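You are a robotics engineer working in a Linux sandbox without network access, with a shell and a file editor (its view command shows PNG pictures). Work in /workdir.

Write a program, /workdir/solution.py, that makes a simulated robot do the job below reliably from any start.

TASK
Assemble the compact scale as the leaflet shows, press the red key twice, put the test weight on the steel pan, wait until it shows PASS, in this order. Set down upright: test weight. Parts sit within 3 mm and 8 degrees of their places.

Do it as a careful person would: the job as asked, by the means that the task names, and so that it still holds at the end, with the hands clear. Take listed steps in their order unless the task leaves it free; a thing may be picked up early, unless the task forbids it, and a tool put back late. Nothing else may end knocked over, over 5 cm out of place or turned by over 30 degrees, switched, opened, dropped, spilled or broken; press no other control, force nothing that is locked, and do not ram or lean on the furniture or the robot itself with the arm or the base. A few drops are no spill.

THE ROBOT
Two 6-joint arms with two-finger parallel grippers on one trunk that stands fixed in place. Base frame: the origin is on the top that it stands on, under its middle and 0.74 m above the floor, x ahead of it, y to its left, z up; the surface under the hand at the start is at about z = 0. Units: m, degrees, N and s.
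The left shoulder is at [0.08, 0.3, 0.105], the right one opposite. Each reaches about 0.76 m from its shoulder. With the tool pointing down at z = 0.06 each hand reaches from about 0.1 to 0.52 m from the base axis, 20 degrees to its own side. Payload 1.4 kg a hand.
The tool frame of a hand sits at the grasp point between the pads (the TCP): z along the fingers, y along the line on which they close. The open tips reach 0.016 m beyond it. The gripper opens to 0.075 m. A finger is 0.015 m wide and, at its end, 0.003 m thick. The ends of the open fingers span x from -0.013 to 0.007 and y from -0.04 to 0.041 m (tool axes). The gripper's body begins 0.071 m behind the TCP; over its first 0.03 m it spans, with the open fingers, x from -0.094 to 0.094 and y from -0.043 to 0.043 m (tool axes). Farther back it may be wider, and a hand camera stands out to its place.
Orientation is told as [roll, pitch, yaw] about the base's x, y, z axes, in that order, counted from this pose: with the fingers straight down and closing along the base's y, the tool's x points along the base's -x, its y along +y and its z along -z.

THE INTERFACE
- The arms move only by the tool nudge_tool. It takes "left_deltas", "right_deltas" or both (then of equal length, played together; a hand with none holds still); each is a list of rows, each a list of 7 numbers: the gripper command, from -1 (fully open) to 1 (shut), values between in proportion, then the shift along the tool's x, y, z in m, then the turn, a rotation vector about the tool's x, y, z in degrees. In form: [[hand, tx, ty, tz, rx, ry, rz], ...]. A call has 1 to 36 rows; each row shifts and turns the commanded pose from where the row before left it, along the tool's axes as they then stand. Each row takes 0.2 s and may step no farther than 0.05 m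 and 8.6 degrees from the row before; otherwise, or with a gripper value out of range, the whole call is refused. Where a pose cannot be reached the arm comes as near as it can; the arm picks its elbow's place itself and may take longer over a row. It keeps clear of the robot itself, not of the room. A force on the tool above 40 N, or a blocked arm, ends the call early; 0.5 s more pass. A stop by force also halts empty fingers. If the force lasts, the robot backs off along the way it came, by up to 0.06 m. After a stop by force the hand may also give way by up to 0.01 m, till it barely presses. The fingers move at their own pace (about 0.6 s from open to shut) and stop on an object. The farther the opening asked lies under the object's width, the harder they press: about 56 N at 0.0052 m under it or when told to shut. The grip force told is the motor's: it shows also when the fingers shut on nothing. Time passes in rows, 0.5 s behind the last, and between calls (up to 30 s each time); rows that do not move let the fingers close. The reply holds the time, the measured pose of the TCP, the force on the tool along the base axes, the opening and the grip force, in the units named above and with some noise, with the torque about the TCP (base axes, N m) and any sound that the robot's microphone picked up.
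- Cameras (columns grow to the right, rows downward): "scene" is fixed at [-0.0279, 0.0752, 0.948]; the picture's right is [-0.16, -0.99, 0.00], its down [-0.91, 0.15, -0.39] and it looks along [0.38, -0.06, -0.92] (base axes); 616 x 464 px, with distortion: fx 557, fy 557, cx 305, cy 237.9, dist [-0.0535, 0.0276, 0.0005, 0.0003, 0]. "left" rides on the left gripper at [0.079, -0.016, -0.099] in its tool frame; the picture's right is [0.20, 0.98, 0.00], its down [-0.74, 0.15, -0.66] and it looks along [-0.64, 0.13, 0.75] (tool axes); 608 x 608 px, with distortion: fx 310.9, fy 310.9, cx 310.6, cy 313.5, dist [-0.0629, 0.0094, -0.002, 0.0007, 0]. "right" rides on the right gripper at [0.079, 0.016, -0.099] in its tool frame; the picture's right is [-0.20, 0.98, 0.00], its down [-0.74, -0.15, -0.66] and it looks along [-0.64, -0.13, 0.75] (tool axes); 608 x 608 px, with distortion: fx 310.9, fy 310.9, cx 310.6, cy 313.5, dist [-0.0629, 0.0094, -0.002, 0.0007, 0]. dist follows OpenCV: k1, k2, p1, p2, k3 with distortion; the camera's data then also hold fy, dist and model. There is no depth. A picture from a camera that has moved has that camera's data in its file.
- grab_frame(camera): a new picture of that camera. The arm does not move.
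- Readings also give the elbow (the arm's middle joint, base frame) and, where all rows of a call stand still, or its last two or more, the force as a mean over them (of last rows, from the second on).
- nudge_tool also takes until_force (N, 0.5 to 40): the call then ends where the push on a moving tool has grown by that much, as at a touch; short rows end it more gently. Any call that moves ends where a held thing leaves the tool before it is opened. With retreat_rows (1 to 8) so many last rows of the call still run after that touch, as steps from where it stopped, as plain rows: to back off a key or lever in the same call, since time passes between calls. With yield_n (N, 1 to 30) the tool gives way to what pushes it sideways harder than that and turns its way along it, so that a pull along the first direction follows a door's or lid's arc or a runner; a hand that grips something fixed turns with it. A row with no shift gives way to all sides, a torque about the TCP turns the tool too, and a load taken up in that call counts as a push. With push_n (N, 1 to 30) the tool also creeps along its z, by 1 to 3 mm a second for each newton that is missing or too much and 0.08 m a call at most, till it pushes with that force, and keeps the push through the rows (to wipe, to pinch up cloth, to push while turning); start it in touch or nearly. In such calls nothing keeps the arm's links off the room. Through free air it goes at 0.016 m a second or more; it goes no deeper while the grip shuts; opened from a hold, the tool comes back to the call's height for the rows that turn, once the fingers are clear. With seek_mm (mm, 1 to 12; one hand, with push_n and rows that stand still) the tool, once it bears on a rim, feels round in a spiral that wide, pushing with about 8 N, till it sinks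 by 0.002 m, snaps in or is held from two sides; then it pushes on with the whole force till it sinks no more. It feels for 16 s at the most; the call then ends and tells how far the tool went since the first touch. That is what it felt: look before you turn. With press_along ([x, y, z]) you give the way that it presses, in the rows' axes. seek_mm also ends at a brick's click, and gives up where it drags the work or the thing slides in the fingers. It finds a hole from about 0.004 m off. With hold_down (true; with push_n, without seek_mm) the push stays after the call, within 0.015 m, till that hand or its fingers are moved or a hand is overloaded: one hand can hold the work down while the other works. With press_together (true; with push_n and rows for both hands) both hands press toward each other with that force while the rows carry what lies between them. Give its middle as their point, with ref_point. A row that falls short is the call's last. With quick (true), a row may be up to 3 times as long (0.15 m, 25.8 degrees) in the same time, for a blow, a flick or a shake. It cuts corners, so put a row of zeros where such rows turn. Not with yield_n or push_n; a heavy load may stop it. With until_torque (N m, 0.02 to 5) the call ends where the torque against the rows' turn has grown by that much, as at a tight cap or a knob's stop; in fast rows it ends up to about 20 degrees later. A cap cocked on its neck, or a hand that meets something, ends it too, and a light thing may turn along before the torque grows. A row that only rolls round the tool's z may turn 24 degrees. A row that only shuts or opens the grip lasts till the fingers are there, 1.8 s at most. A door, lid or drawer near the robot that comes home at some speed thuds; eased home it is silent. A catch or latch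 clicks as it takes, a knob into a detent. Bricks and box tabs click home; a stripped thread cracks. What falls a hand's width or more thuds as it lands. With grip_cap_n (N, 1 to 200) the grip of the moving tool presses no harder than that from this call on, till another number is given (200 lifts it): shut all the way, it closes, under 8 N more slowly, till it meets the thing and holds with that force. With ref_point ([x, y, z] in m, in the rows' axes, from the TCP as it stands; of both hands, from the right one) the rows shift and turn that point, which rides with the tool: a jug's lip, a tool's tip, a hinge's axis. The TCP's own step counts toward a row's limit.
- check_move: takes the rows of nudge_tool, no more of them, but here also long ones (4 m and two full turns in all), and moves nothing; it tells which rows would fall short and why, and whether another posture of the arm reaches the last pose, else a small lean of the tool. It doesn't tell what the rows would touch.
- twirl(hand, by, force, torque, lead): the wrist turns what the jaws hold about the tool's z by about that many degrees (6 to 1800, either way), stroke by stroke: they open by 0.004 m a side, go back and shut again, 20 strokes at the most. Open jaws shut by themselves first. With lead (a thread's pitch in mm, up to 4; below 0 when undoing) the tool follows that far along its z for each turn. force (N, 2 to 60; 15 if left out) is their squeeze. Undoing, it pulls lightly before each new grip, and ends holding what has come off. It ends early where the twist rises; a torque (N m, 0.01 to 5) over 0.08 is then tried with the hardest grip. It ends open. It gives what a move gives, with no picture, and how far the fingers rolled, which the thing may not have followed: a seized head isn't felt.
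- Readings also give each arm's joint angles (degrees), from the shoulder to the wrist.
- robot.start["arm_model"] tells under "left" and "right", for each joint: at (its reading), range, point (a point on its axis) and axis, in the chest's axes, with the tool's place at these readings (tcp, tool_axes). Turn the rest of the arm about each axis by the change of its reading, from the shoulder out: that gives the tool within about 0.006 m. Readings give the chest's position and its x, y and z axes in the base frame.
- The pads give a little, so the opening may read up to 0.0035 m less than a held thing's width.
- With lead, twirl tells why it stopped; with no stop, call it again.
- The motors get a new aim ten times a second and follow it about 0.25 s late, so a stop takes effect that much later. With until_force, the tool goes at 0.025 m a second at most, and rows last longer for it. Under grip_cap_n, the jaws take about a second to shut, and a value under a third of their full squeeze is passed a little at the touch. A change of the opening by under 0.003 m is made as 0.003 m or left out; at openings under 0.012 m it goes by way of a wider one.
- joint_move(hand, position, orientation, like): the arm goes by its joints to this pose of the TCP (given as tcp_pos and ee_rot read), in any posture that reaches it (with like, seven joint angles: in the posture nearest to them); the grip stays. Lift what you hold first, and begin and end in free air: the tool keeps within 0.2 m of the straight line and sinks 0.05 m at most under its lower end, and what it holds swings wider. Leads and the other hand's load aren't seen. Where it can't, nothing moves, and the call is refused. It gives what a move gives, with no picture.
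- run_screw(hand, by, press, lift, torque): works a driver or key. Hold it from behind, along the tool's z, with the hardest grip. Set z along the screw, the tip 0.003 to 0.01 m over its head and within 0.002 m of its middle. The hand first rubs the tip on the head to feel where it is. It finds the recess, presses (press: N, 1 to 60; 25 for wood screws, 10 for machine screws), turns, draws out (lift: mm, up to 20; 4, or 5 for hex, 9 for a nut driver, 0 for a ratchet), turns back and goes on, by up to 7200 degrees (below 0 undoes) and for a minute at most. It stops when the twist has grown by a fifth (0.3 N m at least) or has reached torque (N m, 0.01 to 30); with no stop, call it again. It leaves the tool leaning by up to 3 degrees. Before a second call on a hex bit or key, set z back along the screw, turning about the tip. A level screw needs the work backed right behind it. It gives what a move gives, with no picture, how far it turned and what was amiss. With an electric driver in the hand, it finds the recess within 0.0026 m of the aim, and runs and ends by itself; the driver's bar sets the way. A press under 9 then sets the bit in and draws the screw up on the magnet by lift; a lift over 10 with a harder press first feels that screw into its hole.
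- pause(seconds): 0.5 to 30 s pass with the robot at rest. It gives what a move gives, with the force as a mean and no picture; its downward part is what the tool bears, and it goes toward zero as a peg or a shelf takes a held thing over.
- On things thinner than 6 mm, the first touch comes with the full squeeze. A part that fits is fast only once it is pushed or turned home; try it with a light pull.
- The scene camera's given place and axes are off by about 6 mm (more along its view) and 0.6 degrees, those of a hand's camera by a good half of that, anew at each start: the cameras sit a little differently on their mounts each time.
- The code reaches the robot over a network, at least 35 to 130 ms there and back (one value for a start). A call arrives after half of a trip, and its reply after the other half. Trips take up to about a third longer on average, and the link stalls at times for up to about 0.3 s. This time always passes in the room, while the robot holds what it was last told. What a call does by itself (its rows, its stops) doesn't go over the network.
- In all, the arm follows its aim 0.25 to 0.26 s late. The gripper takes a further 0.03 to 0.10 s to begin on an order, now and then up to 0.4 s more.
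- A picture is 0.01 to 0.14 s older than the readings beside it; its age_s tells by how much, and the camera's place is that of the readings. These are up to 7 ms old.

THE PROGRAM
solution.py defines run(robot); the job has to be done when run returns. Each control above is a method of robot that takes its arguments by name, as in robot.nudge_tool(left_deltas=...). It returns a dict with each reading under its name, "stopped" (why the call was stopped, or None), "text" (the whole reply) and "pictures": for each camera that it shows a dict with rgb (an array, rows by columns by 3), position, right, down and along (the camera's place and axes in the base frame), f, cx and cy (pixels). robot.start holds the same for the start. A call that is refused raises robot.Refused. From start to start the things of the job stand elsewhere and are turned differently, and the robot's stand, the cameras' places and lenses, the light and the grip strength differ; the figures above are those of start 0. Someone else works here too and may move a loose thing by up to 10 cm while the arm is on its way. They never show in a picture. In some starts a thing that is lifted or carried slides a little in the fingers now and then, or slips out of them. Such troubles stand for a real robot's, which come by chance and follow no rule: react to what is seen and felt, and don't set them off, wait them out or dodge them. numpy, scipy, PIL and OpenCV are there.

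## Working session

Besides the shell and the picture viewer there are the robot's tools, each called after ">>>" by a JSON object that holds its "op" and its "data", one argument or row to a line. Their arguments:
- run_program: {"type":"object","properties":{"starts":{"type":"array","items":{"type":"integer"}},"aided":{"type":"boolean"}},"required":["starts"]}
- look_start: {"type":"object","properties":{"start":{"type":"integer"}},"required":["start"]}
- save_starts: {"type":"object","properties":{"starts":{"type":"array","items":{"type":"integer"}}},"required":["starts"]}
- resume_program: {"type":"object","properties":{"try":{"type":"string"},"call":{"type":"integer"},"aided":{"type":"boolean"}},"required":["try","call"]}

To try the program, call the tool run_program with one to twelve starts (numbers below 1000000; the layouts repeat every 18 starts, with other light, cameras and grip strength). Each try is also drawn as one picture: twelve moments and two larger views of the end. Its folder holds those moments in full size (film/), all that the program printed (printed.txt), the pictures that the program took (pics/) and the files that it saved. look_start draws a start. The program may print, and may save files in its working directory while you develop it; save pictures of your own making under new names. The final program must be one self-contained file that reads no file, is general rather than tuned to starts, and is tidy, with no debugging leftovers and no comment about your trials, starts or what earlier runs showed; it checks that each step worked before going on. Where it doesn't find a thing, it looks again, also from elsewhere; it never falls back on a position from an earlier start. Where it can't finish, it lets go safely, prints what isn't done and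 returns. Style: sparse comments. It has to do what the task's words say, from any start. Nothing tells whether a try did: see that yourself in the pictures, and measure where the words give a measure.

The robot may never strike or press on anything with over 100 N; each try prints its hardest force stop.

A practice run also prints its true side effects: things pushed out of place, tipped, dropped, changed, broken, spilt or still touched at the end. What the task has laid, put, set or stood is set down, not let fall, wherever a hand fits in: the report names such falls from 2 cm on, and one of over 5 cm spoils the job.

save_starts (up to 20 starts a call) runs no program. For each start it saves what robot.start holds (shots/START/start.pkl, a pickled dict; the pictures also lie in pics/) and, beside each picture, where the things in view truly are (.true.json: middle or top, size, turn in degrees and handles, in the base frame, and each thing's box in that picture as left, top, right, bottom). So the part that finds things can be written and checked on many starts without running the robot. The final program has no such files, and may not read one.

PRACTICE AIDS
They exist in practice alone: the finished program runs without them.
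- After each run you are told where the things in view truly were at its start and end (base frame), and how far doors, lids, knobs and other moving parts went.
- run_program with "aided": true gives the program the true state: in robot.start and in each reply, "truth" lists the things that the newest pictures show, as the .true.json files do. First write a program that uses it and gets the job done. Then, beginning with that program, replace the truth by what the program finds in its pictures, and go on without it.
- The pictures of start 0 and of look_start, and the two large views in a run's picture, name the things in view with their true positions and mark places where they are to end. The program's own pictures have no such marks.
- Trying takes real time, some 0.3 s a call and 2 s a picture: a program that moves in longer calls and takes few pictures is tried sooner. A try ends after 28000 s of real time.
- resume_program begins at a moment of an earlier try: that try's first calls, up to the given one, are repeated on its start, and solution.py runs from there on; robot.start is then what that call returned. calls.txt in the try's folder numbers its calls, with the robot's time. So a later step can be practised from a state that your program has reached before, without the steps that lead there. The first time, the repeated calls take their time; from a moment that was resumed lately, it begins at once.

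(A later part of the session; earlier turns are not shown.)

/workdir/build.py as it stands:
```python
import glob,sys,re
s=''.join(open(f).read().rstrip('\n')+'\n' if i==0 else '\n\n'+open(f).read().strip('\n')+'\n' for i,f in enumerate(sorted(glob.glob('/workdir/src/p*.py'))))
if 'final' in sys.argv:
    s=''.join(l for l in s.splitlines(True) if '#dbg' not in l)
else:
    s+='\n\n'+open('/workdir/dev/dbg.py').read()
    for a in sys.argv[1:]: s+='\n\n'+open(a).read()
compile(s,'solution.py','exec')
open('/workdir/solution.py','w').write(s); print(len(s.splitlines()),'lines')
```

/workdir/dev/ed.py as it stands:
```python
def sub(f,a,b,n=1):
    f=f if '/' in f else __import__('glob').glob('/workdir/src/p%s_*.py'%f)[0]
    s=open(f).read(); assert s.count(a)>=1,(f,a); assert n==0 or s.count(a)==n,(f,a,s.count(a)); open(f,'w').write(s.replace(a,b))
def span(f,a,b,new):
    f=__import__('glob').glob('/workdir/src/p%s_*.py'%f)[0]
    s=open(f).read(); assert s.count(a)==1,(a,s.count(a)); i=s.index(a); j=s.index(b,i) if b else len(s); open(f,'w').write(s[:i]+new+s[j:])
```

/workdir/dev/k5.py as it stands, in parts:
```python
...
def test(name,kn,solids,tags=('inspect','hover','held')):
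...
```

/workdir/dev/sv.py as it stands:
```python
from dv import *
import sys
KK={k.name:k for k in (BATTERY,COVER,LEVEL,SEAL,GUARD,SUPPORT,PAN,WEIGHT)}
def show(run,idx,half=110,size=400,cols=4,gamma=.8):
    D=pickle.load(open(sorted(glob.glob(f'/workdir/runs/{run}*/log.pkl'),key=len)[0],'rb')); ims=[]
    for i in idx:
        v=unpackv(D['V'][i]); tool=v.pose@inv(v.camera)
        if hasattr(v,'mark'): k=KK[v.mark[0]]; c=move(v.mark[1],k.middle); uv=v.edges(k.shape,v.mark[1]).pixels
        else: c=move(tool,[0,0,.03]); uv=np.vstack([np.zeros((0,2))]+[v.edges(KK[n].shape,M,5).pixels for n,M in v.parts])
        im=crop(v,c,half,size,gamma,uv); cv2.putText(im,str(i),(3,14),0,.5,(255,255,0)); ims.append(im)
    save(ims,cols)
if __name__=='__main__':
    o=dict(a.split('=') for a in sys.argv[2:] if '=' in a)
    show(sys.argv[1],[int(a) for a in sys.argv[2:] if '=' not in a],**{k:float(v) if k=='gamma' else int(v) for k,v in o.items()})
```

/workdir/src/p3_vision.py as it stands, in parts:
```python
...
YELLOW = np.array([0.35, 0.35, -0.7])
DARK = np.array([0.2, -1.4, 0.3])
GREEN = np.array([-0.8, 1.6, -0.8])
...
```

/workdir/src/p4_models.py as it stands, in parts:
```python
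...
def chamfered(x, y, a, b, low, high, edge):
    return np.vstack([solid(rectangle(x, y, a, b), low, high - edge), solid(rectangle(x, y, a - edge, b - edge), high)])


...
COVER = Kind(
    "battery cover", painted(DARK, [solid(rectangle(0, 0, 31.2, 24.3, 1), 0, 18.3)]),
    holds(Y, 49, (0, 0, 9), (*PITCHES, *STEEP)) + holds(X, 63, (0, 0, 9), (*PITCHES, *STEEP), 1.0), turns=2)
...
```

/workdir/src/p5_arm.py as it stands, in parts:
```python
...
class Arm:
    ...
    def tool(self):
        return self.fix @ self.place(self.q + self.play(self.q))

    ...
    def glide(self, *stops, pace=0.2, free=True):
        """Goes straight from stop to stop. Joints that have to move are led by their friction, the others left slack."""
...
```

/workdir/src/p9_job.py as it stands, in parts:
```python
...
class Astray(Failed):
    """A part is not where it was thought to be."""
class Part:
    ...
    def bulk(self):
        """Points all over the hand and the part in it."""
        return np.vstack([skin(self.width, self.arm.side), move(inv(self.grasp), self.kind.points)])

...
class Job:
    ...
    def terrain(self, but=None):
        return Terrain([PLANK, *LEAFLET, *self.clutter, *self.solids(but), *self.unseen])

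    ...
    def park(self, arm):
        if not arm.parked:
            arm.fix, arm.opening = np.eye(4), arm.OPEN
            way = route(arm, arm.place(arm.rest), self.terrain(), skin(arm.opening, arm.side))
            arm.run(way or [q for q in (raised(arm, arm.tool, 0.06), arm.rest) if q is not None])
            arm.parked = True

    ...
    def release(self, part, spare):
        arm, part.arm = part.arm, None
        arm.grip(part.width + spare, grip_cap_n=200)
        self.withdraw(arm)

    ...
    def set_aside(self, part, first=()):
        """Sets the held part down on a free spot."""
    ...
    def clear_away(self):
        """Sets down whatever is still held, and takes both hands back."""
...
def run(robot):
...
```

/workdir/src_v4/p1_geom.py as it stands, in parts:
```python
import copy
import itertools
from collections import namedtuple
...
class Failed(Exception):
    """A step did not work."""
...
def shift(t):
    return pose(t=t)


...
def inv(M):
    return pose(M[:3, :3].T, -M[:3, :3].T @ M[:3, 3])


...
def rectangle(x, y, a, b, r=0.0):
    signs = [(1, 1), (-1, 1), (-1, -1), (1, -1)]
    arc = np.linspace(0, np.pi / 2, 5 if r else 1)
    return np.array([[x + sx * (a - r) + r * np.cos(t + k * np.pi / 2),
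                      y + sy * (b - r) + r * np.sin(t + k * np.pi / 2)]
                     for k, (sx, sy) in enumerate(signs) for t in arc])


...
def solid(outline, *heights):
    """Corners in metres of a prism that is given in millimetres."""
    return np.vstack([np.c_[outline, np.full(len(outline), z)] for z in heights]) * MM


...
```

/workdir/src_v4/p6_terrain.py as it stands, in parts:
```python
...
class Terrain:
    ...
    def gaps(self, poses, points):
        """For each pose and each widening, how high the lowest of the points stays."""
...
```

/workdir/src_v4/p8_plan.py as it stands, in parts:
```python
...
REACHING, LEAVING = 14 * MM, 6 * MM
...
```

```bash
cd /workdir && sed -n 1,300p src/p9_job.py
```

```text
# ---------------------------------------------------------------- the job

class Astray(Failed):
    """A part is not where it was thought to be."""


class Part:
    """A part and its pose. While it is held, grasp is the tool's pose in its frame, and taken is that at the pick."""

    def __init__(self, kind, M):
        self.kind, self.pose = kind, M
        self.arm, self.grasp, self.taken, self.origin, self.width = None, None, None, None, 0.0

    @property
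    def solids(self):
        return [move(self.pose, corners) for corners in self.kind.solids]

    @property
    def middle(self):
        return move(self.pose, self.kind.middle)

    def bulk(self):
        """Points all over the hand and the part in it."""
        return np.vstack([skin(self.width, self.arm.side), move(inv(self.grasp), self.kind.points)])

    def squashed(self):
        """The part's shape between the fingers."""
        if not self.kind.give:
            return self.kind.shape
        across, share = self.taken[:3, 1], max(0, 1 - (self.arm.width + MM) / self.width)
        return Shape([(corners - share * np.outer(corners @ across, across), colour) for corners, colour in self.kind.shape.solids])

    def in_hand(self, view, slides, lower=0.0):
        """Fits the part as it was taken, or so much lower; it may have slid along the given tool directions."""
        doubt, about = spread([0.7, 1.5, 0.7], [0.4, 0.5, 0.4]), adjoint(self.taken @ shift(PAD))
        slides = np.array(slides) * [1, 0, 1] * 1.2 * MM
        doubt[3:, 3:] += slides.T @ slides
        return fit(self.squashed(), [view], shift(-lower * Z) @ self.arm.tool @ inv(self.taken), about @ doubt @ about.T)


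def miss(kind, M, goal):
    """How far a part at M is from the goal: the shift of its middle and its turn, in world axes."""
    twin = min(kind.twins, key=lambda twin: norm(rotvec((M @ twin)[:3, :3] @ goal[:3, :3].T)))
    R = aligning(goal[:3, 2], M[:3, 2]) if kind.round else (M @ twin)[:3, :3] @ goal[:3, :3].T
    return move(M, kind.middle) - move(goal, kind.middle), rotvec(R)


def sits(M, seat):
    off, turned = miss(seat.kind, M, seat.pose)
    return norm(off) < seat.tolerance and norm(turned) < 5 * DEG


def centred(grasp, planned):
    """The grasp that results when the fingers close on a part and square it up."""
    return planned @ exp(log(inv(planned) @ grasp) * [0, 1, 0, 1, 0, 1])


def clearance(tool, points, terrain):
    """The lift from the given pose after which the points are clear of everything near them."""
    return shift(Z * (max(0, -terrain.gaps(tool[None], points)[0, 2]) + 4 * MM))


class Job:
    SPOTS = np.array([(-0.15, 0.06), (-0.12, 0.25), (0.04, 0.28), (0.04, 0.14), (-0.05, 0.17)])
    UNSEEN = solid(rectangle(-30, 0, 230, 420), 0, 72)
    NUDGES = np.array([(0, 0, 0), (0, 0, 0), (0, -1.2, 0), (0, 1.2, 0), (1.2, 0, 0), (-1.2, 0, 0)]) * MM
    ORDER = (BATTERY, GUARD, SEAL, SUPPORT, COVER, PAN, LEVEL, WEIGHT)

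    def __init__(self, robot):
        self.robot = robot
        scale = find_scale(View(robot.start["pictures"]["scene"]))
        if scale.score < 0.5:
            raise Failed("the scale is not to be seen")
        base = inv(pose(rot(Z * rotvec(scale.pose[:3, :3])[2]), scale.pose[:3, 3] * [1, 1, 0]))
        self.arms = [Arm(robot, side, base) for side in SIDES]
        self.stand = [move(base, corners) for corners in STAND]
        self.clutter = [BODY, *FITTINGS, *PEGS, *self.stand]
        self.todo = [seat.kind for seat in ASSEMBLY + [WEIGHING]]
        self.loose, self.fitted, self.unseen, self.handled = [], [], [self.UNSEEN], {}

    def solids(self, but=None):
        return [corners for part in self.loose + self.fitted if part is not but for corners in part.solids]

    def terrain(self, but=None):
        return Terrain([PLANK, *LEAFLET, *self.clutter, *self.solids(but), *self.unseen])

    def isolate(self, views, part):
        """Sets of views to judge a part by: with all else covered and, on or next to the scale, as they are."""
        covered = [view.without(self.clutter + self.solids(part), 1) for view in views]
        near = (np.abs(move(part.pose, part.kind.crust)[:, :2]) < BODY[:, :2].max(0) + 4 * MM).all(1).any()
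        return [covered, views] if near else [covered]

    # ------------------------------------------------------------ getting about

    def travel(self, arm, goals, terrain, points=None):
        """Takes the hand to the first of the goals to which there is a free way."""
        self.make_room(arm)
        for goal in goals:
            way = route(arm, goal, terrain, skin(arm.opening, arm.side) if points is None else points)
            if way is not None:
                arm.parked = False
                return arm.run(way + way[-1:])
        return False

    def make_room(self, arm):
        for other in self.arms:
            if other is not arm:
                self.park(other)

    def park(self, arm):
        if not arm.parked:
            arm.fix, arm.opening = np.eye(4), arm.OPEN
            way = route(arm, arm.place(arm.rest), self.terrain(), skin(arm.opening, arm.side))
            arm.run(way or [q for q in (raised(arm, arm.tool, 0.06), arm.rest) if q is not None])
            arm.parked = True

    def look(self, arm):
        arm.fix = np.eye(4)
        view = arm.look()
        view.known = arm.register(view, self.solids())
        keep(view, self)  #dbg
        return view

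    def observe(self, arm, point, distance, earlier=(), slant=25):
        """A view of the point from a new direction, in a list that is empty if there is none."""
        arm.fix, arm.opening, terrain = np.eye(4), arm.OPEN, self.terrain()
        if self.travel(arm, vantages(arm, np.asarray(point), distance, terrain, earlier, slant), terrain):
            return [self.look(arm)]
        return []

    def close_ups(self, arm, part, slant):
        views = []
        for _ in range(2):
            views += self.observe(arm, part.middle, 0.165 + max(0, part.kind.middle[2] - 0.01) * 1.5, views, slant)
        return views

    # ------------------------------------------------------------ finding

    def calibrate(self, arm):
        views = []
        for x, distance in [(0, 0.26), (-0.02, 0.21), (0.02, 0.2), (-0.03, 0.19), (0, 0.19)] * 2:
            views += self.observe(arm, [x, 0, DECK], distance, views, 20)
            note("cal", arm.side, views[-1].known, views[-1].score)  #dbg
            if len(arm.sightings) >= 5:
                return views
        raise Failed("the %s camera does not find the scale" % arm.side)

    def survey(self):
        """Finds all loose parts anew. One that has been handled may have fallen anywhere."""
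        before, self.loose, views, missing = self.loose, [], [], list(self.todo)
        self.unseen = [self.UNSEEN] + [solid(circle(80) + part.middle[:2] / MM, 0, 60 + kind.size[2] / MM)
                                       for kind, part in self.handled.items()]
        for attempt in range(3):
            for arm, sign in zip(self.arms, (1, -1)):
                if not arm.sightings:
                    views += self.calibrate(arm)
                for x, y in self.SPOTS + attempt * np.array([-0.03, 0.03]):
                    views += self.observe(arm, [x, sign * y, BOARD], 0.25, views * attempt, 10 + 10 * attempt)
            for view in views:
                if not view.known:
                    view.pose = view.arm.predict(view.joints)[0]
            for kind in sorted(missing, key=lambda kind: (kind in self.handled, self.ORDER.index(kind))):
                clear = [view.without(self.clutter + self.solids(), 1) for view in views]
                found = detect(kind, clear, [part.pose for part in before if part.kind is kind])
                note("flat", kind.name, found.score, versus(self, Part(kind, found.pose))) if kind in self.handled or merit(found) <= kind.least else 0  #dbg
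                if kind in self.handled:
                    found = self.search(kind, found, [[self.handled[kind].middle, -0.06 * X, 0.06 * X][attempt]])
                elif attempt and merit(found) <= kind.least:
                    found = self.search(kind, found, [])
                note("found", kind.name, found.score, versus(self, Part(kind, found.pose)))  #dbg
                if merit(found) > kind.least:
                    self.loose.append(Part(kind, found.pose))
                    missing.remove(kind)
            if not missing:
                self.unseen = []
                return
        raise Failed("the %s cannot be found" % missing[0].name)

    def search(self, kind, found, points):
        """Tries to better a doubtful find by close looks at it and round the points, where a part may have fallen."""
        middle = move(found.pose, kind.middle)
        if found.count and all(norm(middle - point) > 0.08 for point in points):
            points = points + [middle]
        for x, y, _ in points:
            if merit(found) > 0.9:
                break
            views, centre = [], np.array([x, y, DECK])
            for slant in (8, 32, 32, 32):
                views += self.observe(self.arms[int(y < 0)], centre, 0.21 + kind.size[2], views, slant)
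            note("search", centre / MM, len(views))  #dbg
            if views:
                terrain = Terrain([PLANK, *self.clutter, *self.solids()])
                found = max(found, detect_fallen(kind, views, terrain, centre), key=merit)
        return found

    def inspect(self, arm, part):
        """Measures a part from near by, and checks that its neighbours have not been moved."""
        views = self.close_ups(arm, part, 28)
        for other in self.loose:
            if norm(other.middle - part.middle) < 0.16 and views:
                sets = [clearest(some, other.kind, other.pose, 2) for some in self.isolate(views, other)]
                fits = [(polish if other is part else measure)(other.kind, some, other.pose) for some in sets if some]
                if fits:
                    found = max(fits, key=merit)
                    note("inspect", other.kind.name, found.score, found.count, miss(other.kind, found.pose, other.pose)[0] / MM, versus(self, Part(other.kind, found.pose)))  #dbg
                    if found.score < other.kind.least - 0.1:
                        raise Astray("the %s is not where it was" % other.kind.name)
                    if other is part:
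                        part.pose = found.pose

    def feel(self, part):
        arm = part.arm
        part.pose = arm.tool @ inv(part.grasp)
        if arm.emptied or arm.width < part.width - part.kind.give - 7 * MM:
            part.arm = None
            self.withdraw(arm)
            raise Astray("the %s has slipped from the hand" % part.kind.name)

    def regard(self, part):
        """Looks how a held part sits in the hand, and where that is; tells whether it can be made out."""
        self.feel(part)
        arm = part.arm
        kind = part.kind  #dbg
        view, uprights = self.look(arm), [arm.tool[2, :3], (part.origin @ part.taken)[2, :3]]
        found = part.in_hand(view, uprights)
        if found.score < 0.5:
            slid = part.in_hand(view, uprights, 5 * MM)
            note("  SLID" if slid.score > found.score + 0.15 else "  wide", found.score, slid.score)  #dbg
            found = slid if slid.score > found.score + 0.15 else found
        note("held", view.known, view.score, found.score, found.count, log(shift(-PAD) @ inv(part.taken) @ inv(found.pose) @ arm.tool @ shift(PAD)) / UNITS, arm.width / MM, versus(self, Part(kind, found.pose)))  #dbg
        seen = found.score > 0.3
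        part.grasp = inv(found.pose) @ arm.tool if seen else part.grasp
        part.pose = arm.tool @ inv(part.grasp)
        mark(view, part)  #dbg
        return seen

    def watch(self, arm, word, looks):
        """Waits for the display to show the word; gives all that was read."""
        views, read = [], []
        for attempt in range(looks):
            if attempt % 3 == 0:
                views += self.observe(arm, DISPLAY, 0.15, views, 15)
            else:
                self.robot.pause(seconds=0.5 + 0.2 * attempt)
                views.append(self.look(arm))
            read += [read_display(view) for view in views[-1:]]
            note("display", word, read[-1:])  #dbg
            if word in read:
                break
        return read

    # ------------------------------------------------------------ handling

    def approach(self, step, barred):
        """Takes the open hand over a part; gives the lift that is left to go down, or bars a pose of the move."""
        arm, terrain = step.arm, self.terrain()
        self.make_room(arm)
        arm.opening = min(step.width + step.spare, arm.OPEN)
        rise = clearance(step.tool, skin(arm.opening, arm.side), terrain)
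        if not arm.allows([arm.joints(step.place)]):
            barred.add((arm, step.place.tobytes()))
        elif arm.allows([arm.joints(step.tool)]) and self.travel(arm, [shift(12 * MM * Z) @ rise @ step.tool], terrain):
            return rise
        else:
            barred.add((arm, step.tool.tobytes()))
        return None

    def pick(self, part, step, rise):
        """Takes the part under the hand and lifts it."""
        arm, kind, planned = step.arm, part.kind, inv(part.pose) @ step.tool
        for _ in range(3):
            arm.descend(rise @ part.pose @ planned, 3 * MM, 4 * MM)
            view, about = self.look(arm), adjoint(inv(part.pose) @ shift(part.middle))
            doubt = about @ spread([1, 1, 2], [2, 2, 0.5]) @ about.T
            found = max((fit(kind.shape, views, part.pose, doubt) for views in self.isolate([view], part)), key=merit)
            off = (arm.tool - rise @ found.pose @ planned)[:3, 3]
            note("hover", view.known, found.score, found.count, miss(kind, found.pose, part.pose)[0] / MM, off / MM)  #dbg
            if found.score < kind.least - 0.15:
                raise Astray("the %s is not under the hand" % kind.name)
            part.pose = found.pose
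            if norm(off[:2]) < 3 * MM:
                break
        arm.descend(part.pose @ planned, 1.8 * MM, 1.3 * MM)
        part.arm, part.width, part.origin, self.handled[kind], arm.emptied = arm, step.width, part.pose, part, False
        note("down", log(inv(part.pose @ planned) @ arm.tool) / UNITS)  #dbg
        arm.clasp(kind.force)
        note("shut", arm.width / MM, step.width / MM, arm.reply[arm.side + "_grasp_force"])  #dbg
        if not -6 * MM - kind.give < arm.width - step.width < 3 * MM:
            self.release(part, step.spare)
            raise Astray("the fingers missed the %s" % kind.name)
        view = self.look(arm)
        part.taken = centred(inv(part.pose) @ arm.tool, planned)
        found = part.in_hand(view, [np.cross(arm.tool[2, :3], Y)])
        part.grasp = part.taken = inv(found.pose) @ arm.tool if found.score > 0.3 else part.taken
        arm.load, arm.unsure = kind.weight, 10.0
        arm.glide(shift(Z * (0.025 + arm.load * 1.5 * MM)) @ arm.tool, pace=0.3)
        self.regard(part)

    def withdraw(self, arm):
```

```bash
cd /workdir && sed -n 300,570p src/p9_job.py; cat dev/dbg.py; cat dev/lg.sh; cat dev/e_drop.py
```

```text
    def withdraw(self, arm):
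        arm.load, arm.unsure = 0.0, 10.0
        way = [raised(arm, arm.tool, height) for height in (0.008, 0.02, 0.04)]
        arm.run([q for q in way if q is not None] or [arm.aim], 0.4)

    def release(self, part, spare):
        arm, part.arm = part.arm, None
        arm.grip(part.width + spare, grip_cap_n=200)
        self.withdraw(arm)

    def carry(self, part, goal):
        """Brings the held part over the goal; gives the lift that is left to go down, or None."""
        arm, terrain = part.arm, self.terrain(part)
        rise = clearance(goal @ part.grasp, part.bulk(), terrain)
        high = shift(10 * MM * Z) @ rise @ goal @ part.grasp
        if np.isfinite(strain(arm, np.array([high, goal @ part.grasp]))).all():
            near = norm((arm.tool - high)[:2, 3]) < 8 * MM and norm(log(inv(high) @ arm.tool)[:3]) < 6 * DEG
            if near or self.travel(arm, [high], terrain, part.bulk()):
                return rise
        self.feel(part)
        return None

    def set_aside(self, part, first=()):
        """Sets the held part down on a free spot."""
        arm, kind, terrain = part.arm, part.kind, self.terrain(part)

        def others():
            spots = [goal for goal, _ in stages(kind, part.pose, terrain)]
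            for goals, lift in itertools.product((spots, [part.origin]), (0, 4 * MM, 9 * MM)):
                options = [grasp_costs(arm, kind, shift(lift * Z) @ goal, terrain, part.grasp[None], np.array([part.width]), REACHING)
                           for goal in goals]
                for cost, tools in sorted(options, key=lambda option: option[0].min())[:8]:
                    if np.isfinite(cost).any():
                        yield tools[cost.argmin(), 0] @ inv(part.grasp)

        for goal in itertools.chain(first, others()):
            rise = self.carry(part, goal)
            if rise is not None:
                self.regard(part)
                arm.descend(rise @ goal @ part.grasp, 3 * MM, 4 * MM)
                arm.glide(goal @ part.grasp, free=False)
                arm.push(1.5 + arm.load)
                upright = pose(aligning(goal[:3, 2], Z) @ goal[:3, :3], goal[:3, 3]) if goal[2, 2] > 0.7 else goal
                part.pose = shift(sinkage(kind, upright, terrain) * Z) @ upright
                note("aside", goal[:3, 3] / MM)  #dbg
                return self.release(part, REACHING)
        raise Failed("there is no place to set the %s down" % kind.name)

    def aim(self, part, goal):
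        """Lines the held part up just above the goal; gives the lift that is left to go down, or None."""
        for attempt in range(4):
            rise = self.carry(part, goal)
            if rise is None:
                return None
            part.arm.descend(rise @ goal @ part.grasp, 1.5 * MM, 3 * MM)
            seen = self.regard(part)
            off, turned = miss(part.kind, part.pose, rise @ goal)
            note("off", off / MM, turned / DEG)  #dbg
            if seen and norm(off[:2]) < 1.5 * MM and off[2] > -3.5 * MM and norm(turned) < 2 * DEG:
                return rise
        return None

    def lower(self, part, goal, rise, seat):
        """Lowers the held part into its seat and pushes it home; tells whether it got there."""
        arm, start = part.arm, part.arm.tool

        def within(height):
            seen = self.regard(part) or not seat.snaps
            off, turned = miss(part.kind, part.pose, goal)
            note("within", height / MM, off / MM, turned / DEG, arm.reply[arm.side + "_ft_force"], arm.heard)  #dbg
            return seen and off[2] < height and norm(off[:2]) < 2.7 * MM and norm(turned) < 5 * DEG

        arm.heard, entry = "", min(rise[2, 3], (start - goal @ part.grasp)[2, 3]) - 3 * MM
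        arm.glide(shift(entry * Z) @ goal @ part.grasp, goal @ part.grasp, free=False)
        if within(6.5 * MM) or "snap" in arm.heard:
            for force in seat.pushes:
                if "snap" in arm.heard or not arm.push(force):
                    break
                note("push", force, *[a / u for a, u in zip(miss(part.kind, arm.tool @ inv(part.grasp), goal), (MM, DEG))], arm.reply[arm.side + "_ft_force"], arm.heard)  #dbg
            if seat.pushes:
                arm.push(0.5)
            else:
                arm.glide(shift(-1.5 * MM * Z) @ goal @ part.grasp, free=False)
            if "snap" in arm.heard or within(1.2 * MM if seat.snaps else 4 * MM):
                return True
        arm.glide(shift(5 * MM * Z) @ start)
        return False

    def insert(self, part, goal, seat):
        """Puts the held part into its seat, if that can be done with the present grasp."""
        bias = np.zeros(3)
        for nudge in self.NUDGES:
            aimed = shift(bias if bias.any() else nudge) @ goal
            rise = self.aim(part, aimed)
            if rise is None:
                return False
            if self.lower(part, aimed, rise, seat):
                return True
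            # A part that has landed on a rim is highest on that side.
            high = np.cross(Z, miss(part.kind, part.pose, aimed)[1])
            bias = (aimed - goal)[:3, 3] - 1.2 * MM * unit(high) if norm(high) > 3.5 * DEG else np.zeros(3)
        return False

    def seated(self, arm, part, seat):
        """Checks by sound or by sight that a part that was let go sits in its seat."""
        kind, part.pose = part.kind, seat.pose
        if seat.snaps and "snap" in arm.heard:
            return True
        views = self.close_ups(arm, part, 30)
        there = fit(kind.shape, views, seat.pose, spread(5, 1.2), (4, 4, 3, 2, 2))
        found = there if there.score > SURE else polish(kind, views, seat.pose)
        note("SEATED", kind.name, there.score, *[a / u for a, u in zip(miss(kind, there.pose, seat.pose), (MM, DEG))], found.score, miss(kind, found.pose, seat.pose)[0] / MM, versus(self, Part(kind, there.pose)))  #dbg
        found = there if there.score > max(0.4, found.score - 0.15) else found
        if found.score < 0.4:
            raise Astray("the %s is not in its place" % kind.name)
        part.pose = found.pose
        return sits(part.pose, seat)

    def fetch(self, seat):
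        """Picks up a part for the seat; gives it, the move that was chosen and the part's goal."""
        def moves(part):
            terrain = self.terrain(part)
            sunk = sinkage(part.kind, part.pose, terrain)
            part.pose = shift(sunk * Z) @ part.pose if 0 < sunk < 2.5 * MM else part.pose
            return plan(self.arms, part.kind, part.pose, seat.pose, terrain)

        options = [(step, part) for part in self.loose if part.kind is seat.kind for step in itertools.islice(moves(part), 1)]
        for first, part in sorted(options, key=lambda option: option[0].cost):
            self.inspect(first.arm, part)
            barred = set()
            for step in moves(part):
                if len(barred) < 150 and barred.isdisjoint((step.arm, M.tobytes()) for M in (step.tool, step.place)):
                    note("PLAN", part.kind.name, step.arm.side, step.cost, step.staged, step.width / MM, step.spare / MM, step.place[:3, 3] / MM, step.tool[:3, 2])  #dbg
                    goal, rise = step.place @ inv(step.tool) @ part.pose, self.approach(step, barred)
                    if rise is not None:
                        self.pick(part, step, rise)
                        return part, step, goal
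        raise Astray("there is no way to take the %s" % seat.kind.name)

    def bring(self, seat):
        """Makes one move towards filling the seat; gives the part if it then sits there."""
        part, step, goal = self.fetch(seat)
        if step.staged or not self.insert(part, goal, seat):
            self.set_aside(part, [goal] * step.staged)
            return None
        self.release(part, LEAVING)
        return part if self.seated(step.arm, part, seat) else None

    def settled(self, seat):
        """A loose part that has been found sitting in a seat without a snap."""
        return next((part for part in self.loose if part.kind is seat.kind and not seat.snaps and sits(part.pose, seat)), None)

    def undo(self, kind):
        """Counts a fitted part as loose again."""
        part = self.handled[kind] = next(part for part in self.fitted if part.kind is kind)
        self.fitted.remove(part)
        self.loose.append(part)
        self.todo.append(kind)
        return part

    def mend(self, seat):
        """Puts back a part that a falling one may have knocked out of its seat."""
        part = self.undo(seat.kind)
        try:
            self.seated(min(self.arms, key=lambda arm: arm.parked), part, seat)
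        except Astray:
            self.survey()
        self.install(seat)

    # ------------------------------------------------------------ the steps

    def install(self, seat):
        for _ in range(10):
            try:
                part = self.settled(seat) or self.bring(seat)
            except Astray as trouble:
                print("Looking again: %s." % trouble)
                note("ASTRAY", trouble)  #dbg
                self.survey()
                if seat is WEIGHING and WEIGHT in self.handled and not self.settled(seat):
                    self.mend(ASSEMBLY[-1])
                continue
            if part:
                note("DONE", part.kind.name)  #dbg
                part.pose = seat.pose
                self.loose.remove(part)
                self.fitted.append(part)
                self.todo.remove(part.kind)
                self.handled.pop(part.kind, None)
                return
        raise Failed("the %s does not go into its place" % seat.kind.name)

    def press(self, word):
        """Presses the red key once, after which the display shows the word."""
        for force in (4, 7, 11):
            terrain = self.terrain()
            options = []
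            for arm in self.arms:
                costs, tools = grasp_costs(arm, TOUCH, shift(KEY), terrain, TOUCH.grasps, TOUCH.widths, 0)
                options += zip((costs + TOUCH.costs).ravel(), itertools.repeat(arm), tools.reshape(-1, 4, 4))
            for cost, arm, tool in sorted(options, key=lambda option: option[0])[:60]:
                self.make_room(arm)
                arm.opening = 0.0
                if np.isfinite(cost) and self.travel(arm, [shift(20 * MM * Z) @ tool], terrain):
                    break
            else:
                raise Failed("there is no way to the red key")
            self.look(arm)
            arm.heard = ""
            arm.descend(tool, 2 * MM, 2 * MM)
            arm.push(force, 6 * MM + (arm.tool - tool)[2, 3], pace=0.05)
            note("pressing", force, (arm.tool - tool)[:3, 3] / MM, arm.reply[arm.side + "_ft_force"], arm.heard)  #dbg
            arm.glide(shift(20 * MM * Z) @ tool, pace=0.5)
            if word in self.watch(arm, word, 4) or "click" in arm.heard:
                return
        raise Failed("the red key does not respond")

    def wait_for_pass(self, repeats=2):
        read = []
        for arm in sorted(self.arms, key=lambda arm: arm.parked):
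            read += self.watch(arm, "PASS", 8)
            if "PASS" in read:
                return
        if not repeats or read.count("SOOO") + read.count("CAL") < 4:
            raise Failed("the display does not show PASS")
        print("The scale has not taken the test weight; calibrating again.")
        self.undo(WEIGHT)
        self.set_aside(self.fetch(WEIGHING)[0])
        read = self.watch(self.arms[0], "SOOO", 4)
        for word in [] if "SOOO" in read else ["SOOO"] if "CAL" in read else ["CAL", "SOOO"]:
            self.press(word)
        self.install(WEIGHING)
        self.wait_for_pass(repeats - 1)

    def clear_away(self):
        """Sets down whatever is still held, and takes both hands back."""
        for part in self.loose:
            if part.arm:
                self.set_aside(part)
        for arm in self.arms:
            self.park(arm)


def run(robot):
    steps = [("find the parts", Job.survey)]
    steps += [("fit the " + seat.kind.name, partial(Job.install, seat=seat)) for seat in ASSEMBLY]
    steps += [("press the red key", partial(Job.press, word="CAL")),
              ("press the red key again", partial(Job.press, word="SOOO")),
              ("put the test weight on the pan", partial(Job.install, seat=WEIGHING)),
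              ("wait for PASS", Job.wait_for_pass)]
    job = None
    try:
        job = Job(robot)
        _STATE["job"] = job  #dbg
        while steps:
            steps[0][1](job)
            del steps[0]
        print("The scale is assembled and shows PASS.")
    except (Failed, robot.Refused) as trouble:
        print("Stopped: %s. Not done: %s." % (trouble, "; ".join(name for name, _ in steps)))
    try:
        if job:
            job.clear_away()
    except (Failed, robot.Refused) as trouble:
        print("The hands are not clear: %s." % trouble)
# ---- dev hooks (prepended in debug builds)
import pickle as _pk, time as _time
UNITS = np.array([DEG] * 3 + [MM] * 3)
_LOG = open('log.txt', 'w'); _V = []; _T0 = _time.time(); _TRUTH = {}; _STATE = dict(calls=0, t=0.0, S=None)
def _f(a):
    if isinstance(a, (np.ndarray, list, tuple)):
        try: return '[' + ' '.join('%.1f' % x if abs(x) > 1 or True else '%.2f' % x for x in np.ravel(a)) + ']'
        except Exception: return str(a)
    if isinstance(a, (float, np.floating)): return '%.2f' % a
    return str(a)
def note(*a):
    _LOG.write('c%d v%d %s\n' % (_STATE['calls'], len(_V) - 1, ' '.join(map(_f, a)))); _LOG.flush()
def _eat(r):
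    if not isinstance(r, dict): return
    _STATE['t'] = r.get('t', _STATE['t'])
    tr = [t for t in r.get('truth') or [] if 'centre' in t]
    if tr: _STATE['truth'] = tr
    for t in tr:
        _TRUTH.setdefault(t['name'], {}); 
        if t['name'] == 'compact scale' and _STATE['S'] is None: _STATE['S'] = np.array(t['centre']) * [1, 1, 0]
    for n in {t['name'] for t in tr}: _TRUTH[n] = [t for t in tr if t['name'] == n] + [t for t in _TRUTH[n] if n == 'penlight battery'][:4]
class Spy:
    def __init__(self, robot):
        self.r = robot; self.start = robot.start; self.Refused = robot.Refused; _eat(robot.start)
    def __getattr__(self, name):
        def call(**k):
            r = getattr(self.r, name)(**k); _STATE['calls'] += 1; _eat(r)
            if r.get('stopped') or any('out of reach' in q for q in r): note('!!', name, r.get('stopped'), [(q, r[q]) for q in r if 'out of reach' in q])
            if name in ('nudge_tool', 'pause'):
                odd = [l for l in r['text'].splitlines() if not l.startswith(('t:', 'left_', 'right_', 'chest ', 'left joints allow', 'right joints allow', 'truth'))]
                odd = [l for l in odd if not l.startswith('stops so far')]
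                if odd and not odd[0].startswith('heard: snap') and not odd[0].startswith('heard: click'): note('SAYS', [l[:150] for l in odd[:3]], [q for q in r if not q.startswith(('left', 'right', 'chest')) and q not in ('stopped', 'text', 't', 'pictures', 'truth')])
            return r
        return call
def versus(job, part):
    ts = [t for n, l in _TRUTH.items() if n.endswith(part.kind.name) for t in l]
    if not ts or _STATE['S'] is None: return ''
    t = min(ts, key=lambda t: norm(t['centre'] - _STATE['S'] - part.middle))
    return 'err' + _f((part.middle - t['centre'] + _STATE['S']) / MM) + ' tilt %s' % t['tilt']
def keep(view, job):
    d = {a: b for a, b in view.__dict__.items() if a not in ('arm', 'image', 'covered')}
    d.update(side=view.arm.side, camera=view.arm.camera, png=cv2.imencode('.png', view.image.astype(np.uint8))[1], cov=cv2.imencode('.png', view.covered)[1],
             truth=_STATE.get('truth'), call=_STATE['calls'], parts=[(p.kind.name, p.pose) for p in job.loose + job.fitted], width=view.arm.width, errors=view.arm.errors)
    _V.append(d)
def mark(view, part):
    _V[-1]['mark'] = (part.kind.name, part.pose); _V[-1]['taken'] = part.taken
def dump(job):
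    _pk.dump(dict(V=_V, S=_STATE['S'], base=job.arms[0].foot @ shift(-job.arms[0].chain.points[0])), open('log.pkl', 'wb'))
    print('calls', _STATE['calls'], 'views', len(_V), 't', _STATE['t'], 'real', round(_time.time() - _T0))
_run = run
def run(robot):
    try: _run(Spy(robot))
    finally: dump(_STATE['job'])
#!/bin/bash
# compact trouble summary of runs
for d in /workdir/runs/$1*; do echo "== $(basename $d): $(grep -v "^Looking" $d/printed.txt | head -1 | cut -c1-90)"
awk '/ PLAN /{if($0~/True/)st++; pl++} / off /{of++} / within 6/{wi++} / SLID/{sl++} /ASTRAY|!!/{print "    " substr($0,1,130)} / aside /{as++} / DONE /{n=$NF; printf "%s:%s", substr(n,1,3), (pl>1?"P" pl:"") (as?"A" as:"") (of>2?"o" of:"") (wi>1?"w" wi:"") (sl?"S" sl:""); printf " "; pl=st=of=wi=sl=as=0} END{print " | rest P" pl " A" as " o" of " w" wi " S" sl}' $d/log.txt; done
# ---- induced drops: DROPS maps start signature to kinds
_rng = np.random.default_rng()
_travel = Job.travel
_pending = None
def _travel2(self, arm, goals, terrain, points=None):
    global _pending
    if _pending is None:
        names = [s.kind.name for s in ASSEMBLY[1:]] + ['test weight']
        _pending = list(_rng.choice(names, NDROPS, replace=False, p=np.array(ODDS) / sum(ODDS)))
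    part = next((p for p in self.loose if p.arm is arm), None)
    if part is None or part.kind.name not in _pending or norm(goals[0][:2, 3]) > 0.1 or (part.kind is BATTERY and not self.fitted and _rng.random() < .5):
        return _travel(self, arm, goals, terrain, points)
    self.make_room(arm)
    way = route(arm, goals[0], terrain, points)
    if way is None: return False
    _pending.remove(part.kind.name)
    rows = arm.rows(way, 1.0); M = arm.tool; near = []
    for k, r in enumerate(rows):
        M = M @ exp(np.r_[np.array(r[4:]) * DEG, r[1:4]]); c = move(M @ inv(part.grasp), part.kind.middle)
        if (np.abs(c[:2]) < [0.125, 0.08]).all(): near.append((k, c))
    w = np.array([1 + 200 * norm(c - near[max(i - 1, 0)][1]) for i, (k, c) in enumerate(near)])
    k, c = near[_rng.choice(len(near), p=w / w.sum())]
    rows = rows[:k + 2]
    for r in rows[k:]: r[0] = max(-1, 1 - 2 * (part.width + 0.012) / arm.OPEN)
    while rows:
        reply = self.robot.nudge_tool(**{arm.side + "_deltas": rows[:36]}); rows = rows[36:]
    arm.read(reply); arm.aim, arm.unsure, arm.emptied, arm.parked = arm.q.copy(), 10.0, True, False
    note("!! INDUCED", part.kind.name, c / MM)
    return False
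Job.travel = _travel2
NDROPS, ODDS = 4, [1, 1, 1, 1, 1, 1, 1, 1]
```

```bash
cd /workdir && cat dev/d3.py; cat dev/k5.py; cat dev/ed.py; ls runs | tail -15
```

```text
from sv import *
import sys
def datasets(pats):
    for r in pats:
        for f in sorted(glob.glob(f'/workdir/runs/{r}/log.pkl')):
            D=pickle.load(open(f,'rb')); D['name']=f.split('/')[-2]
            if 'things' in D: V=[unpackv(d) for d in D['V'] if d['tag']!='close']; T=D['things']
            else:
                V=[unpackv(d) for d in D['V'][:20]]; T=[t for v in V[::-1] for t in (v.truth or [])]
            yield D,V,T
if __name__=='__main__':
  for D,V,T in datasets(sys.argv[1:]):
    clutter=[BODY,*FITTINGS,*PEGS,*[move(D['base'],c) for c in STAND]]; sol=[]; t0=time.time(); print(D['name'],end=': ')
    for k in sorted([s.kind for s in ASSEMBLY+[WEIGHING]],key=Job.ORDER.index):
        r=detect(k,[v.without(clutter+sol,1) for v in V])
        if merit(r)<=k.least: print(k.name,'NONE',end=' | '); continue
        c=move(r.pose,k.middle); sol+=[move(r.pose,s) for s in k.solids]
        ts=[t for t in T if t['name'].endswith(k.name)]
        e=min([norm(t['centre']-D['S']-c) for t in ts])/MM if ts else -1
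        print(f"{k.name.split()[-1][:3]} {r.score:.2f} {e:.1f}",end=' | ')
    print(round(time.time()-t0),flush=True)
from k2 import *
COL=np.array([1.5,-4,1.6])
def test(name,kn,solids,tags=('inspect','hover','held')):
    k=KK[kn]; shape=painted(COL,solids); line=''
    for tag in tags:
        R=[]
        for o in [o for o in C if o['kind']==kn and o['tag']==tag][::2 if tag=='held' else 1]:
            V=[copy.copy(v) for v in o['V']]
            for v in V: v.image=v.image.astype(np.float32)
            M=o['M']; M=shift(o['c']-move(M,k.middle))@M; about=adjoint(inv(M)@shift(move(M,k.middle)))
            r=fit(shape,V,M,about@(spread([4,4,8],[5,5,2.5]) if tag=='inspect' else spread([1,1,2],[2,2,.5]) if tag=='hover' else spread(1,2))@about.T,(4,3,2,2))
            e=(move(r.pose,k.middle)-o['c'])/MM; ax=unit((V[0].pose[:3,3]-o['c'])*[1,1,0])
            R.append((r.score,e@ax,e@np.cross(Z,ax),e[2]))
        R=np.array(R); line+=' | %s %.3f med %s sd %s'%(tag[:3],R[:,0].mean(),np.median(R[:,1:],0).round(1),R[:,1:].std(0).round(1))
    print('%-22s'%name,line,flush=True)
if __name__=='__main__':
    print([o['t'] for o in C if o['kind']=='battery cover'][0])
    for a,b,lo,h,r in [(31.2,24.3,0,18.3,1),(31.5,24.6,0,18.3,1),(31.5,24.8,0,18.3,1),(31.2,24.8,0,18.3,1),(31.5,24.5,-.5,18.3,1),(31.5,24.5,-1,18,1),(31.5,24.5,-.5,17.8,1),(31.7,24.7,-.5,17.7,1)]:
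        test(str((a,b,lo,h,r)),'battery cover',[solid(rectangle(0,0,a,b,r),lo,h)])
def sub(f,a,b,n=1):
    f=f if '/' in f else __import__('glob').glob('/workdir/src/p%s_*.py'%f)[0]
    s=open(f).read(); assert s.count(a)>=1,(f,a); assert n==0 or s.count(a)==n,(f,a,s.count(a)); open(f,'w').write(s.replace(a,b))
def span(f,a,b,new):
    f=__import__('glob').glob('/workdir/src/p%s_*.py'%f)[0]
    s=open(f).read(); assert s.count(a)==1,(a,s.count(a)); i=s.index(a); j=s.index(b,i) if b else len(s); open(f,'w').write(s[:i]+new+s[j:])
029_start9
030_start1
030_start2
030_start6
031_start18
031_start20
031_start25
031_start29
031_start30
031_start31
031_start32
031_start33
031_start34
031_start35
031_start6
```

```bash
cd /workdir && cp -r src src_v5 && cd dev && python3 - <<'E'
from ed import *
sub('3','DARK = np.array([0.2, -1.4, 0.3])','DARK = np.array([1.5, -4.0, 1.6])')
E
cd .. && python3 build.py && cd dev && (timeout 560 python3 d3.py '031*' > /tmp/a.txt & timeout 560 python3 d3.py '029*' > /tmp/b.txt; wait; cat /tmp/a.txt /tmp/b.txt)
```

```text
1819 lines
031_start18: bat 0.97 1.2 | bat 0.96 1.0 | gua 0.83 0.9 | sea 0.81 0.3 | sup 0.87 0.9 | cov 0.96 0.5 | pan 0.98 0.2 | lev 0.89 0.5 | wei 0.65 1.2 | 58
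031_start20: bat 0.81 0.8 | bat 0.92 1.4 | gua 0.88 0.5 | sea 0.90 0.7 | sup 0.89 1.1 | cov 0.99 1.4 | pan 0.99 0.3 | lev 0.84 0.5 | wei 0.51 0.6 | 41
031_start25: bat 0.94 0.8 | bat 0.97 0.7 | gua 0.92 1.0 | sea 0.90 0.6 | sup 0.84 1.3 | cov 0.93 1.4 | pan 1.00 1.7 | lev 0.81 1.1 | wei 0.76 1.2 | 44
031_start29: bat 0.84 0.8 | bat 0.96 0.7 | gua 0.95 1.1 | sea 0.87 0.9 | sup 0.85 1.2 | cov 0.95 0.3 | pan 1.00 1.0 | lev 0.94 0.6 | wei 0.72 0.6 | 39
031_start30: bat 0.98 1.2 | bat 0.89 1.1 | gua 0.95 1.2 | sea 0.93 0.3 | sup 0.92 1.1 | cov 0.93 0.4 | pan 0.99 0.2 | lev 0.85 0.2 | wei 0.56 0.5 | 43
031_start31: bat 0.93 0.5 | bat 0.91 0.5 | gua 0.90 0.8 | sea 0.87 0.8 | sup 0.81 0.8 | cov 0.97 0.4 | pan 0.95 0.9 | lev 0.82 0.5 | wei 0.67 1.9 | 39
031_start32: bat 0.94 0.5 | bat 0.97 0.8 | gua 0.90 0.8 | sea 0.83 0.5 | sup 0.86 1.3 | cov 0.92 0.5 | pan 1.00 0.3 | lev 0.82 0.2 | wei 0.71 0.6 | 38
031_start33: bat 0.93 0.7 | bat 0.88 0.7 | gua 0.93 1.0 | sea 0.77 0.8 | sup 0.73 0.9 | cov 0.98 0.5 | pan 0.99 0.9 | lev 0.93 0.4 | wei 0.79 1.4 | 58
031_start34: bat 0.96 0.5 | bat 0.89 0.7 | gua 0.90 1.6 | sea 0.84 0.5 | sup 0.80 1.4 | cov 0.99 0.4 | pan 0.99 0.5 | lev 0.91 0.5 | wei 0.72 1.5 | 40
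031_start35: bat 0.95 1.0 | bat 0.94 0.6 | gua 0.87 1.2 | sea 0.80 0.5 | sup 0.80 1.5 | cov 0.94 0.3 | pan 1.00 0.9 | lev 0.89 0.8 | wei 0.58 0.8 | 52
031_start6: bat 0.97 1.1 | bat 0.89 1.2 | gua 0.93 1.2 | sea 0.76 0.3 | sup 0.90 0.9 | cov 0.96 0.7 | pan 0.99 0.3 | lev 0.75 0.4 | wei 0.63 0.4 | 57
029_start1: bat 0.97 0.9 | bat 0.96 0.4 | gua 0.88 0.8 | sea 0.81 0.9 | sup 0.90 1.5 | cov 0.98 0.7 | pan 0.99 0.8 | lev 0.94 0.8 | wei 0.72 1.2 | 66
029_start10: bat 0.95 1.0 | bat 0.90 0.6 | gua 0.92 0.4 | sea 0.95 0.7 | sup 0.84 1.2 | cov 0.98 0.7 | pan 1.00 1.1 | lev 0.88 0.5 | wei 0.69 0.6 | 41
029_start21: bat 0.94 0.7 | bat 0.92 1.2 | gua 0.94 0.7 | sea 0.86 0.2 | sup 0.96 0.6 | cov 0.89 0.4 | pan 0.99 1.1 | lev 0.90 0.4 | wei 0.71 0.9 | 43
029_start23: bat 0.98 0.8 | bat 0.97 0.8 | gua 0.93 0.7 | sea 0.93 0.7 | sup 0.91 1.1 | cov 0.96 2.0 | pan 0.95 0.1 | lev 0.94 1.1 | wei 0.61 0.4 | 44
029_start4: bat 0.95 0.3 | bat 0.93 0.6 | gua 0.92 1.0 | sea 0.93 0.8 | sup 0.85 1.1 | cov 0.98 0.6 | pan 0.98 0.6 | lev 0.82 0.5 | wei 0.56 1.7 | 42
029_start6: bat 0.97 1.1 | bat 0.88 1.1 | gua 0.92 1.3 | sea 0.78 0.2 | sup 0.91 0.9 | cov 0.94 0.6 | pan 0.98 0.3 | lev 0.81 0.4 | wei 0.64 0.5 | 55
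029_start8: bat 0.93 0.7 | bat 0.96 0.9 | gua 0.92 0.6 | sea 0.91 0.7 | sup 0.88 1.7 | cov 1.00 1.0 | pan 0.99 0.5 | lev 0.82 0.5 | wei 0.63 0.5 | 38
029_start9: bat 0.94 0.9 | bat 0.91 0.8 | gua 0.80 1.1 | sea 0.79 0.2 | sup 0.91 1.8 | cov 0.98 0.3 | pan 1.00 0.6 | lev 0.90 0.5 | wei 0.68 0.9 | 57
```

```bash
cd /workdir/dev && cat > k6.py <<'E'
from k5 import *
for a,b,lo,h,r in [(31.2,24.3,0,18.3,1),(31.5,24.5,0,18,1),(31.4,24.4,-.3,18,1),(31.5,24.5,-.5,17.8,1),(31.5,24.5,0,18,2.5),(31.5,24.5,-.5,18.3,1)]:
    test(str((a,b,lo,h,r)),'battery cover',[solid(rectangle(0,0,a,b,r),lo,h)])
test('chamfer','battery cover',[chamfered(0,0,31.5,24.5,0,18,.7)])
E
timeout 560 python3 k6.py
```

```text
(31.2, 24.3, 0, 18.3, 1)  | ins 0.952 med [-0.1 -0.4 -0.1] sd [0.6 0.5 0.5] | hov 0.963 med [-0.3 -0.4 -0.2] sd [0.6 0.4 0.3] | hel 0.759 med [ 0.9 -0.1  0.5] sd [0.6 0.4 0.6]
(31.5, 24.5, 0, 18, 1)  | ins 0.943 med [-0.6 -0.5 -0.8] sd [0.7 0.6 0.5] | hov 0.963 med [-1.  -0.4 -0.4] sd [0.6 0.4 0.3] | hel 0.755 med [-0.1 -0.1  0.3] sd [0.6 0.4 0.6]
(31.4, 24.4, -0.3, 18, 1)  | ins 0.949 med [-0.5 -0.4 -0.4] sd [0.7 0.5 0.5] | hov 0.965 med [-0.8 -0.4 -0.2] sd [0.6 0.4 0.3] | hel 0.762 med [ 0.4 -0.1  0.5] sd [0.6 0.4 0.6]
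(31.5, 24.5, -0.5, 17.8, 1)  | ins 0.944 med [-0.7 -0.4 -0.6] sd [0.8 0.6 0.5] | hov 0.964 med [-1.2 -0.4 -0.2] sd [0.6 0.4 0.3] | hel 0.759 med [-0.1 -0.1  0.4] sd [0.6 0.4 0.6]
(31.5, 24.5, 0, 18, 2.5)  | ins 0.953 med [-0.3 -0.4 -0.4] sd [0.5 0.5 0.5] | hov 0.948 med [-0.7 -0.4 -0.2] sd [0.5 0.4 0.3] | hel 0.765 med [ 1.1 -0.2  0.6] sd [0.6 0.4 0.5]
(31.5, 24.5, -0.5, 18.3, 1)  | ins 0.940 med [-0.8 -0.3 -1.1] sd [0.9 0.7 0.5] | hov 0.955 med [-1.4 -0.3 -0.6] sd [0.6 0.4 0.3] | hel 0.758 med [-0.1 -0.1  0. ] sd [0.6 0.4 0.6]
chamfer                 | ins 0.894 med [-0.3 -0.4 -0.1] sd [0.6 0.5 0.5] | hov 0.883 med [-0.6 -0.5  0.1] sd [0.6 0.4 0.3] | hel 0.711 med [-0.8 -0.3  0. ] sd [0.7 0.4 0.8]
```

```bash
cd /workdir/dev && python3 - <<'E'
from ed import *
sub('4','solid(rectangle(0, 0, 31.2, 24.3, 1), 0, 18.3)','solid(rectangle(0, 0, 31.5, 24.5, 1), 0, 18)')
sub('9','''        raise Failed("there is no place to set the %s down" % kind.name)
''','''        gap = terrain.gaps(arm.tool[None], part.bulk())[0, 0]
        arm.glide(shift(-gap * Z) @ arm.tool, free=False)
        part.pose = arm.tool @ inv(part.grasp)
        self.release(part, REACHING)
        raise Astray("the %s had to be set down where it was" % kind.name)
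''')
span('9','    def clear_away(self):','def run(robot):','''    def clear_away(self):
        """Sets down whatever is still held, and takes both hands back."""
        for part in self.loose:
            if part.arm:
                with contextlib.suppress(Astray):
                    self.set_aside(part)
        for arm in self.arms:
            self.park(arm)


''')
sub('1','import copy\n','import contextlib\nimport copy\n')
E
cd .. && python3 build.py dev/e_drop.py
```

```text
1858 lines
```

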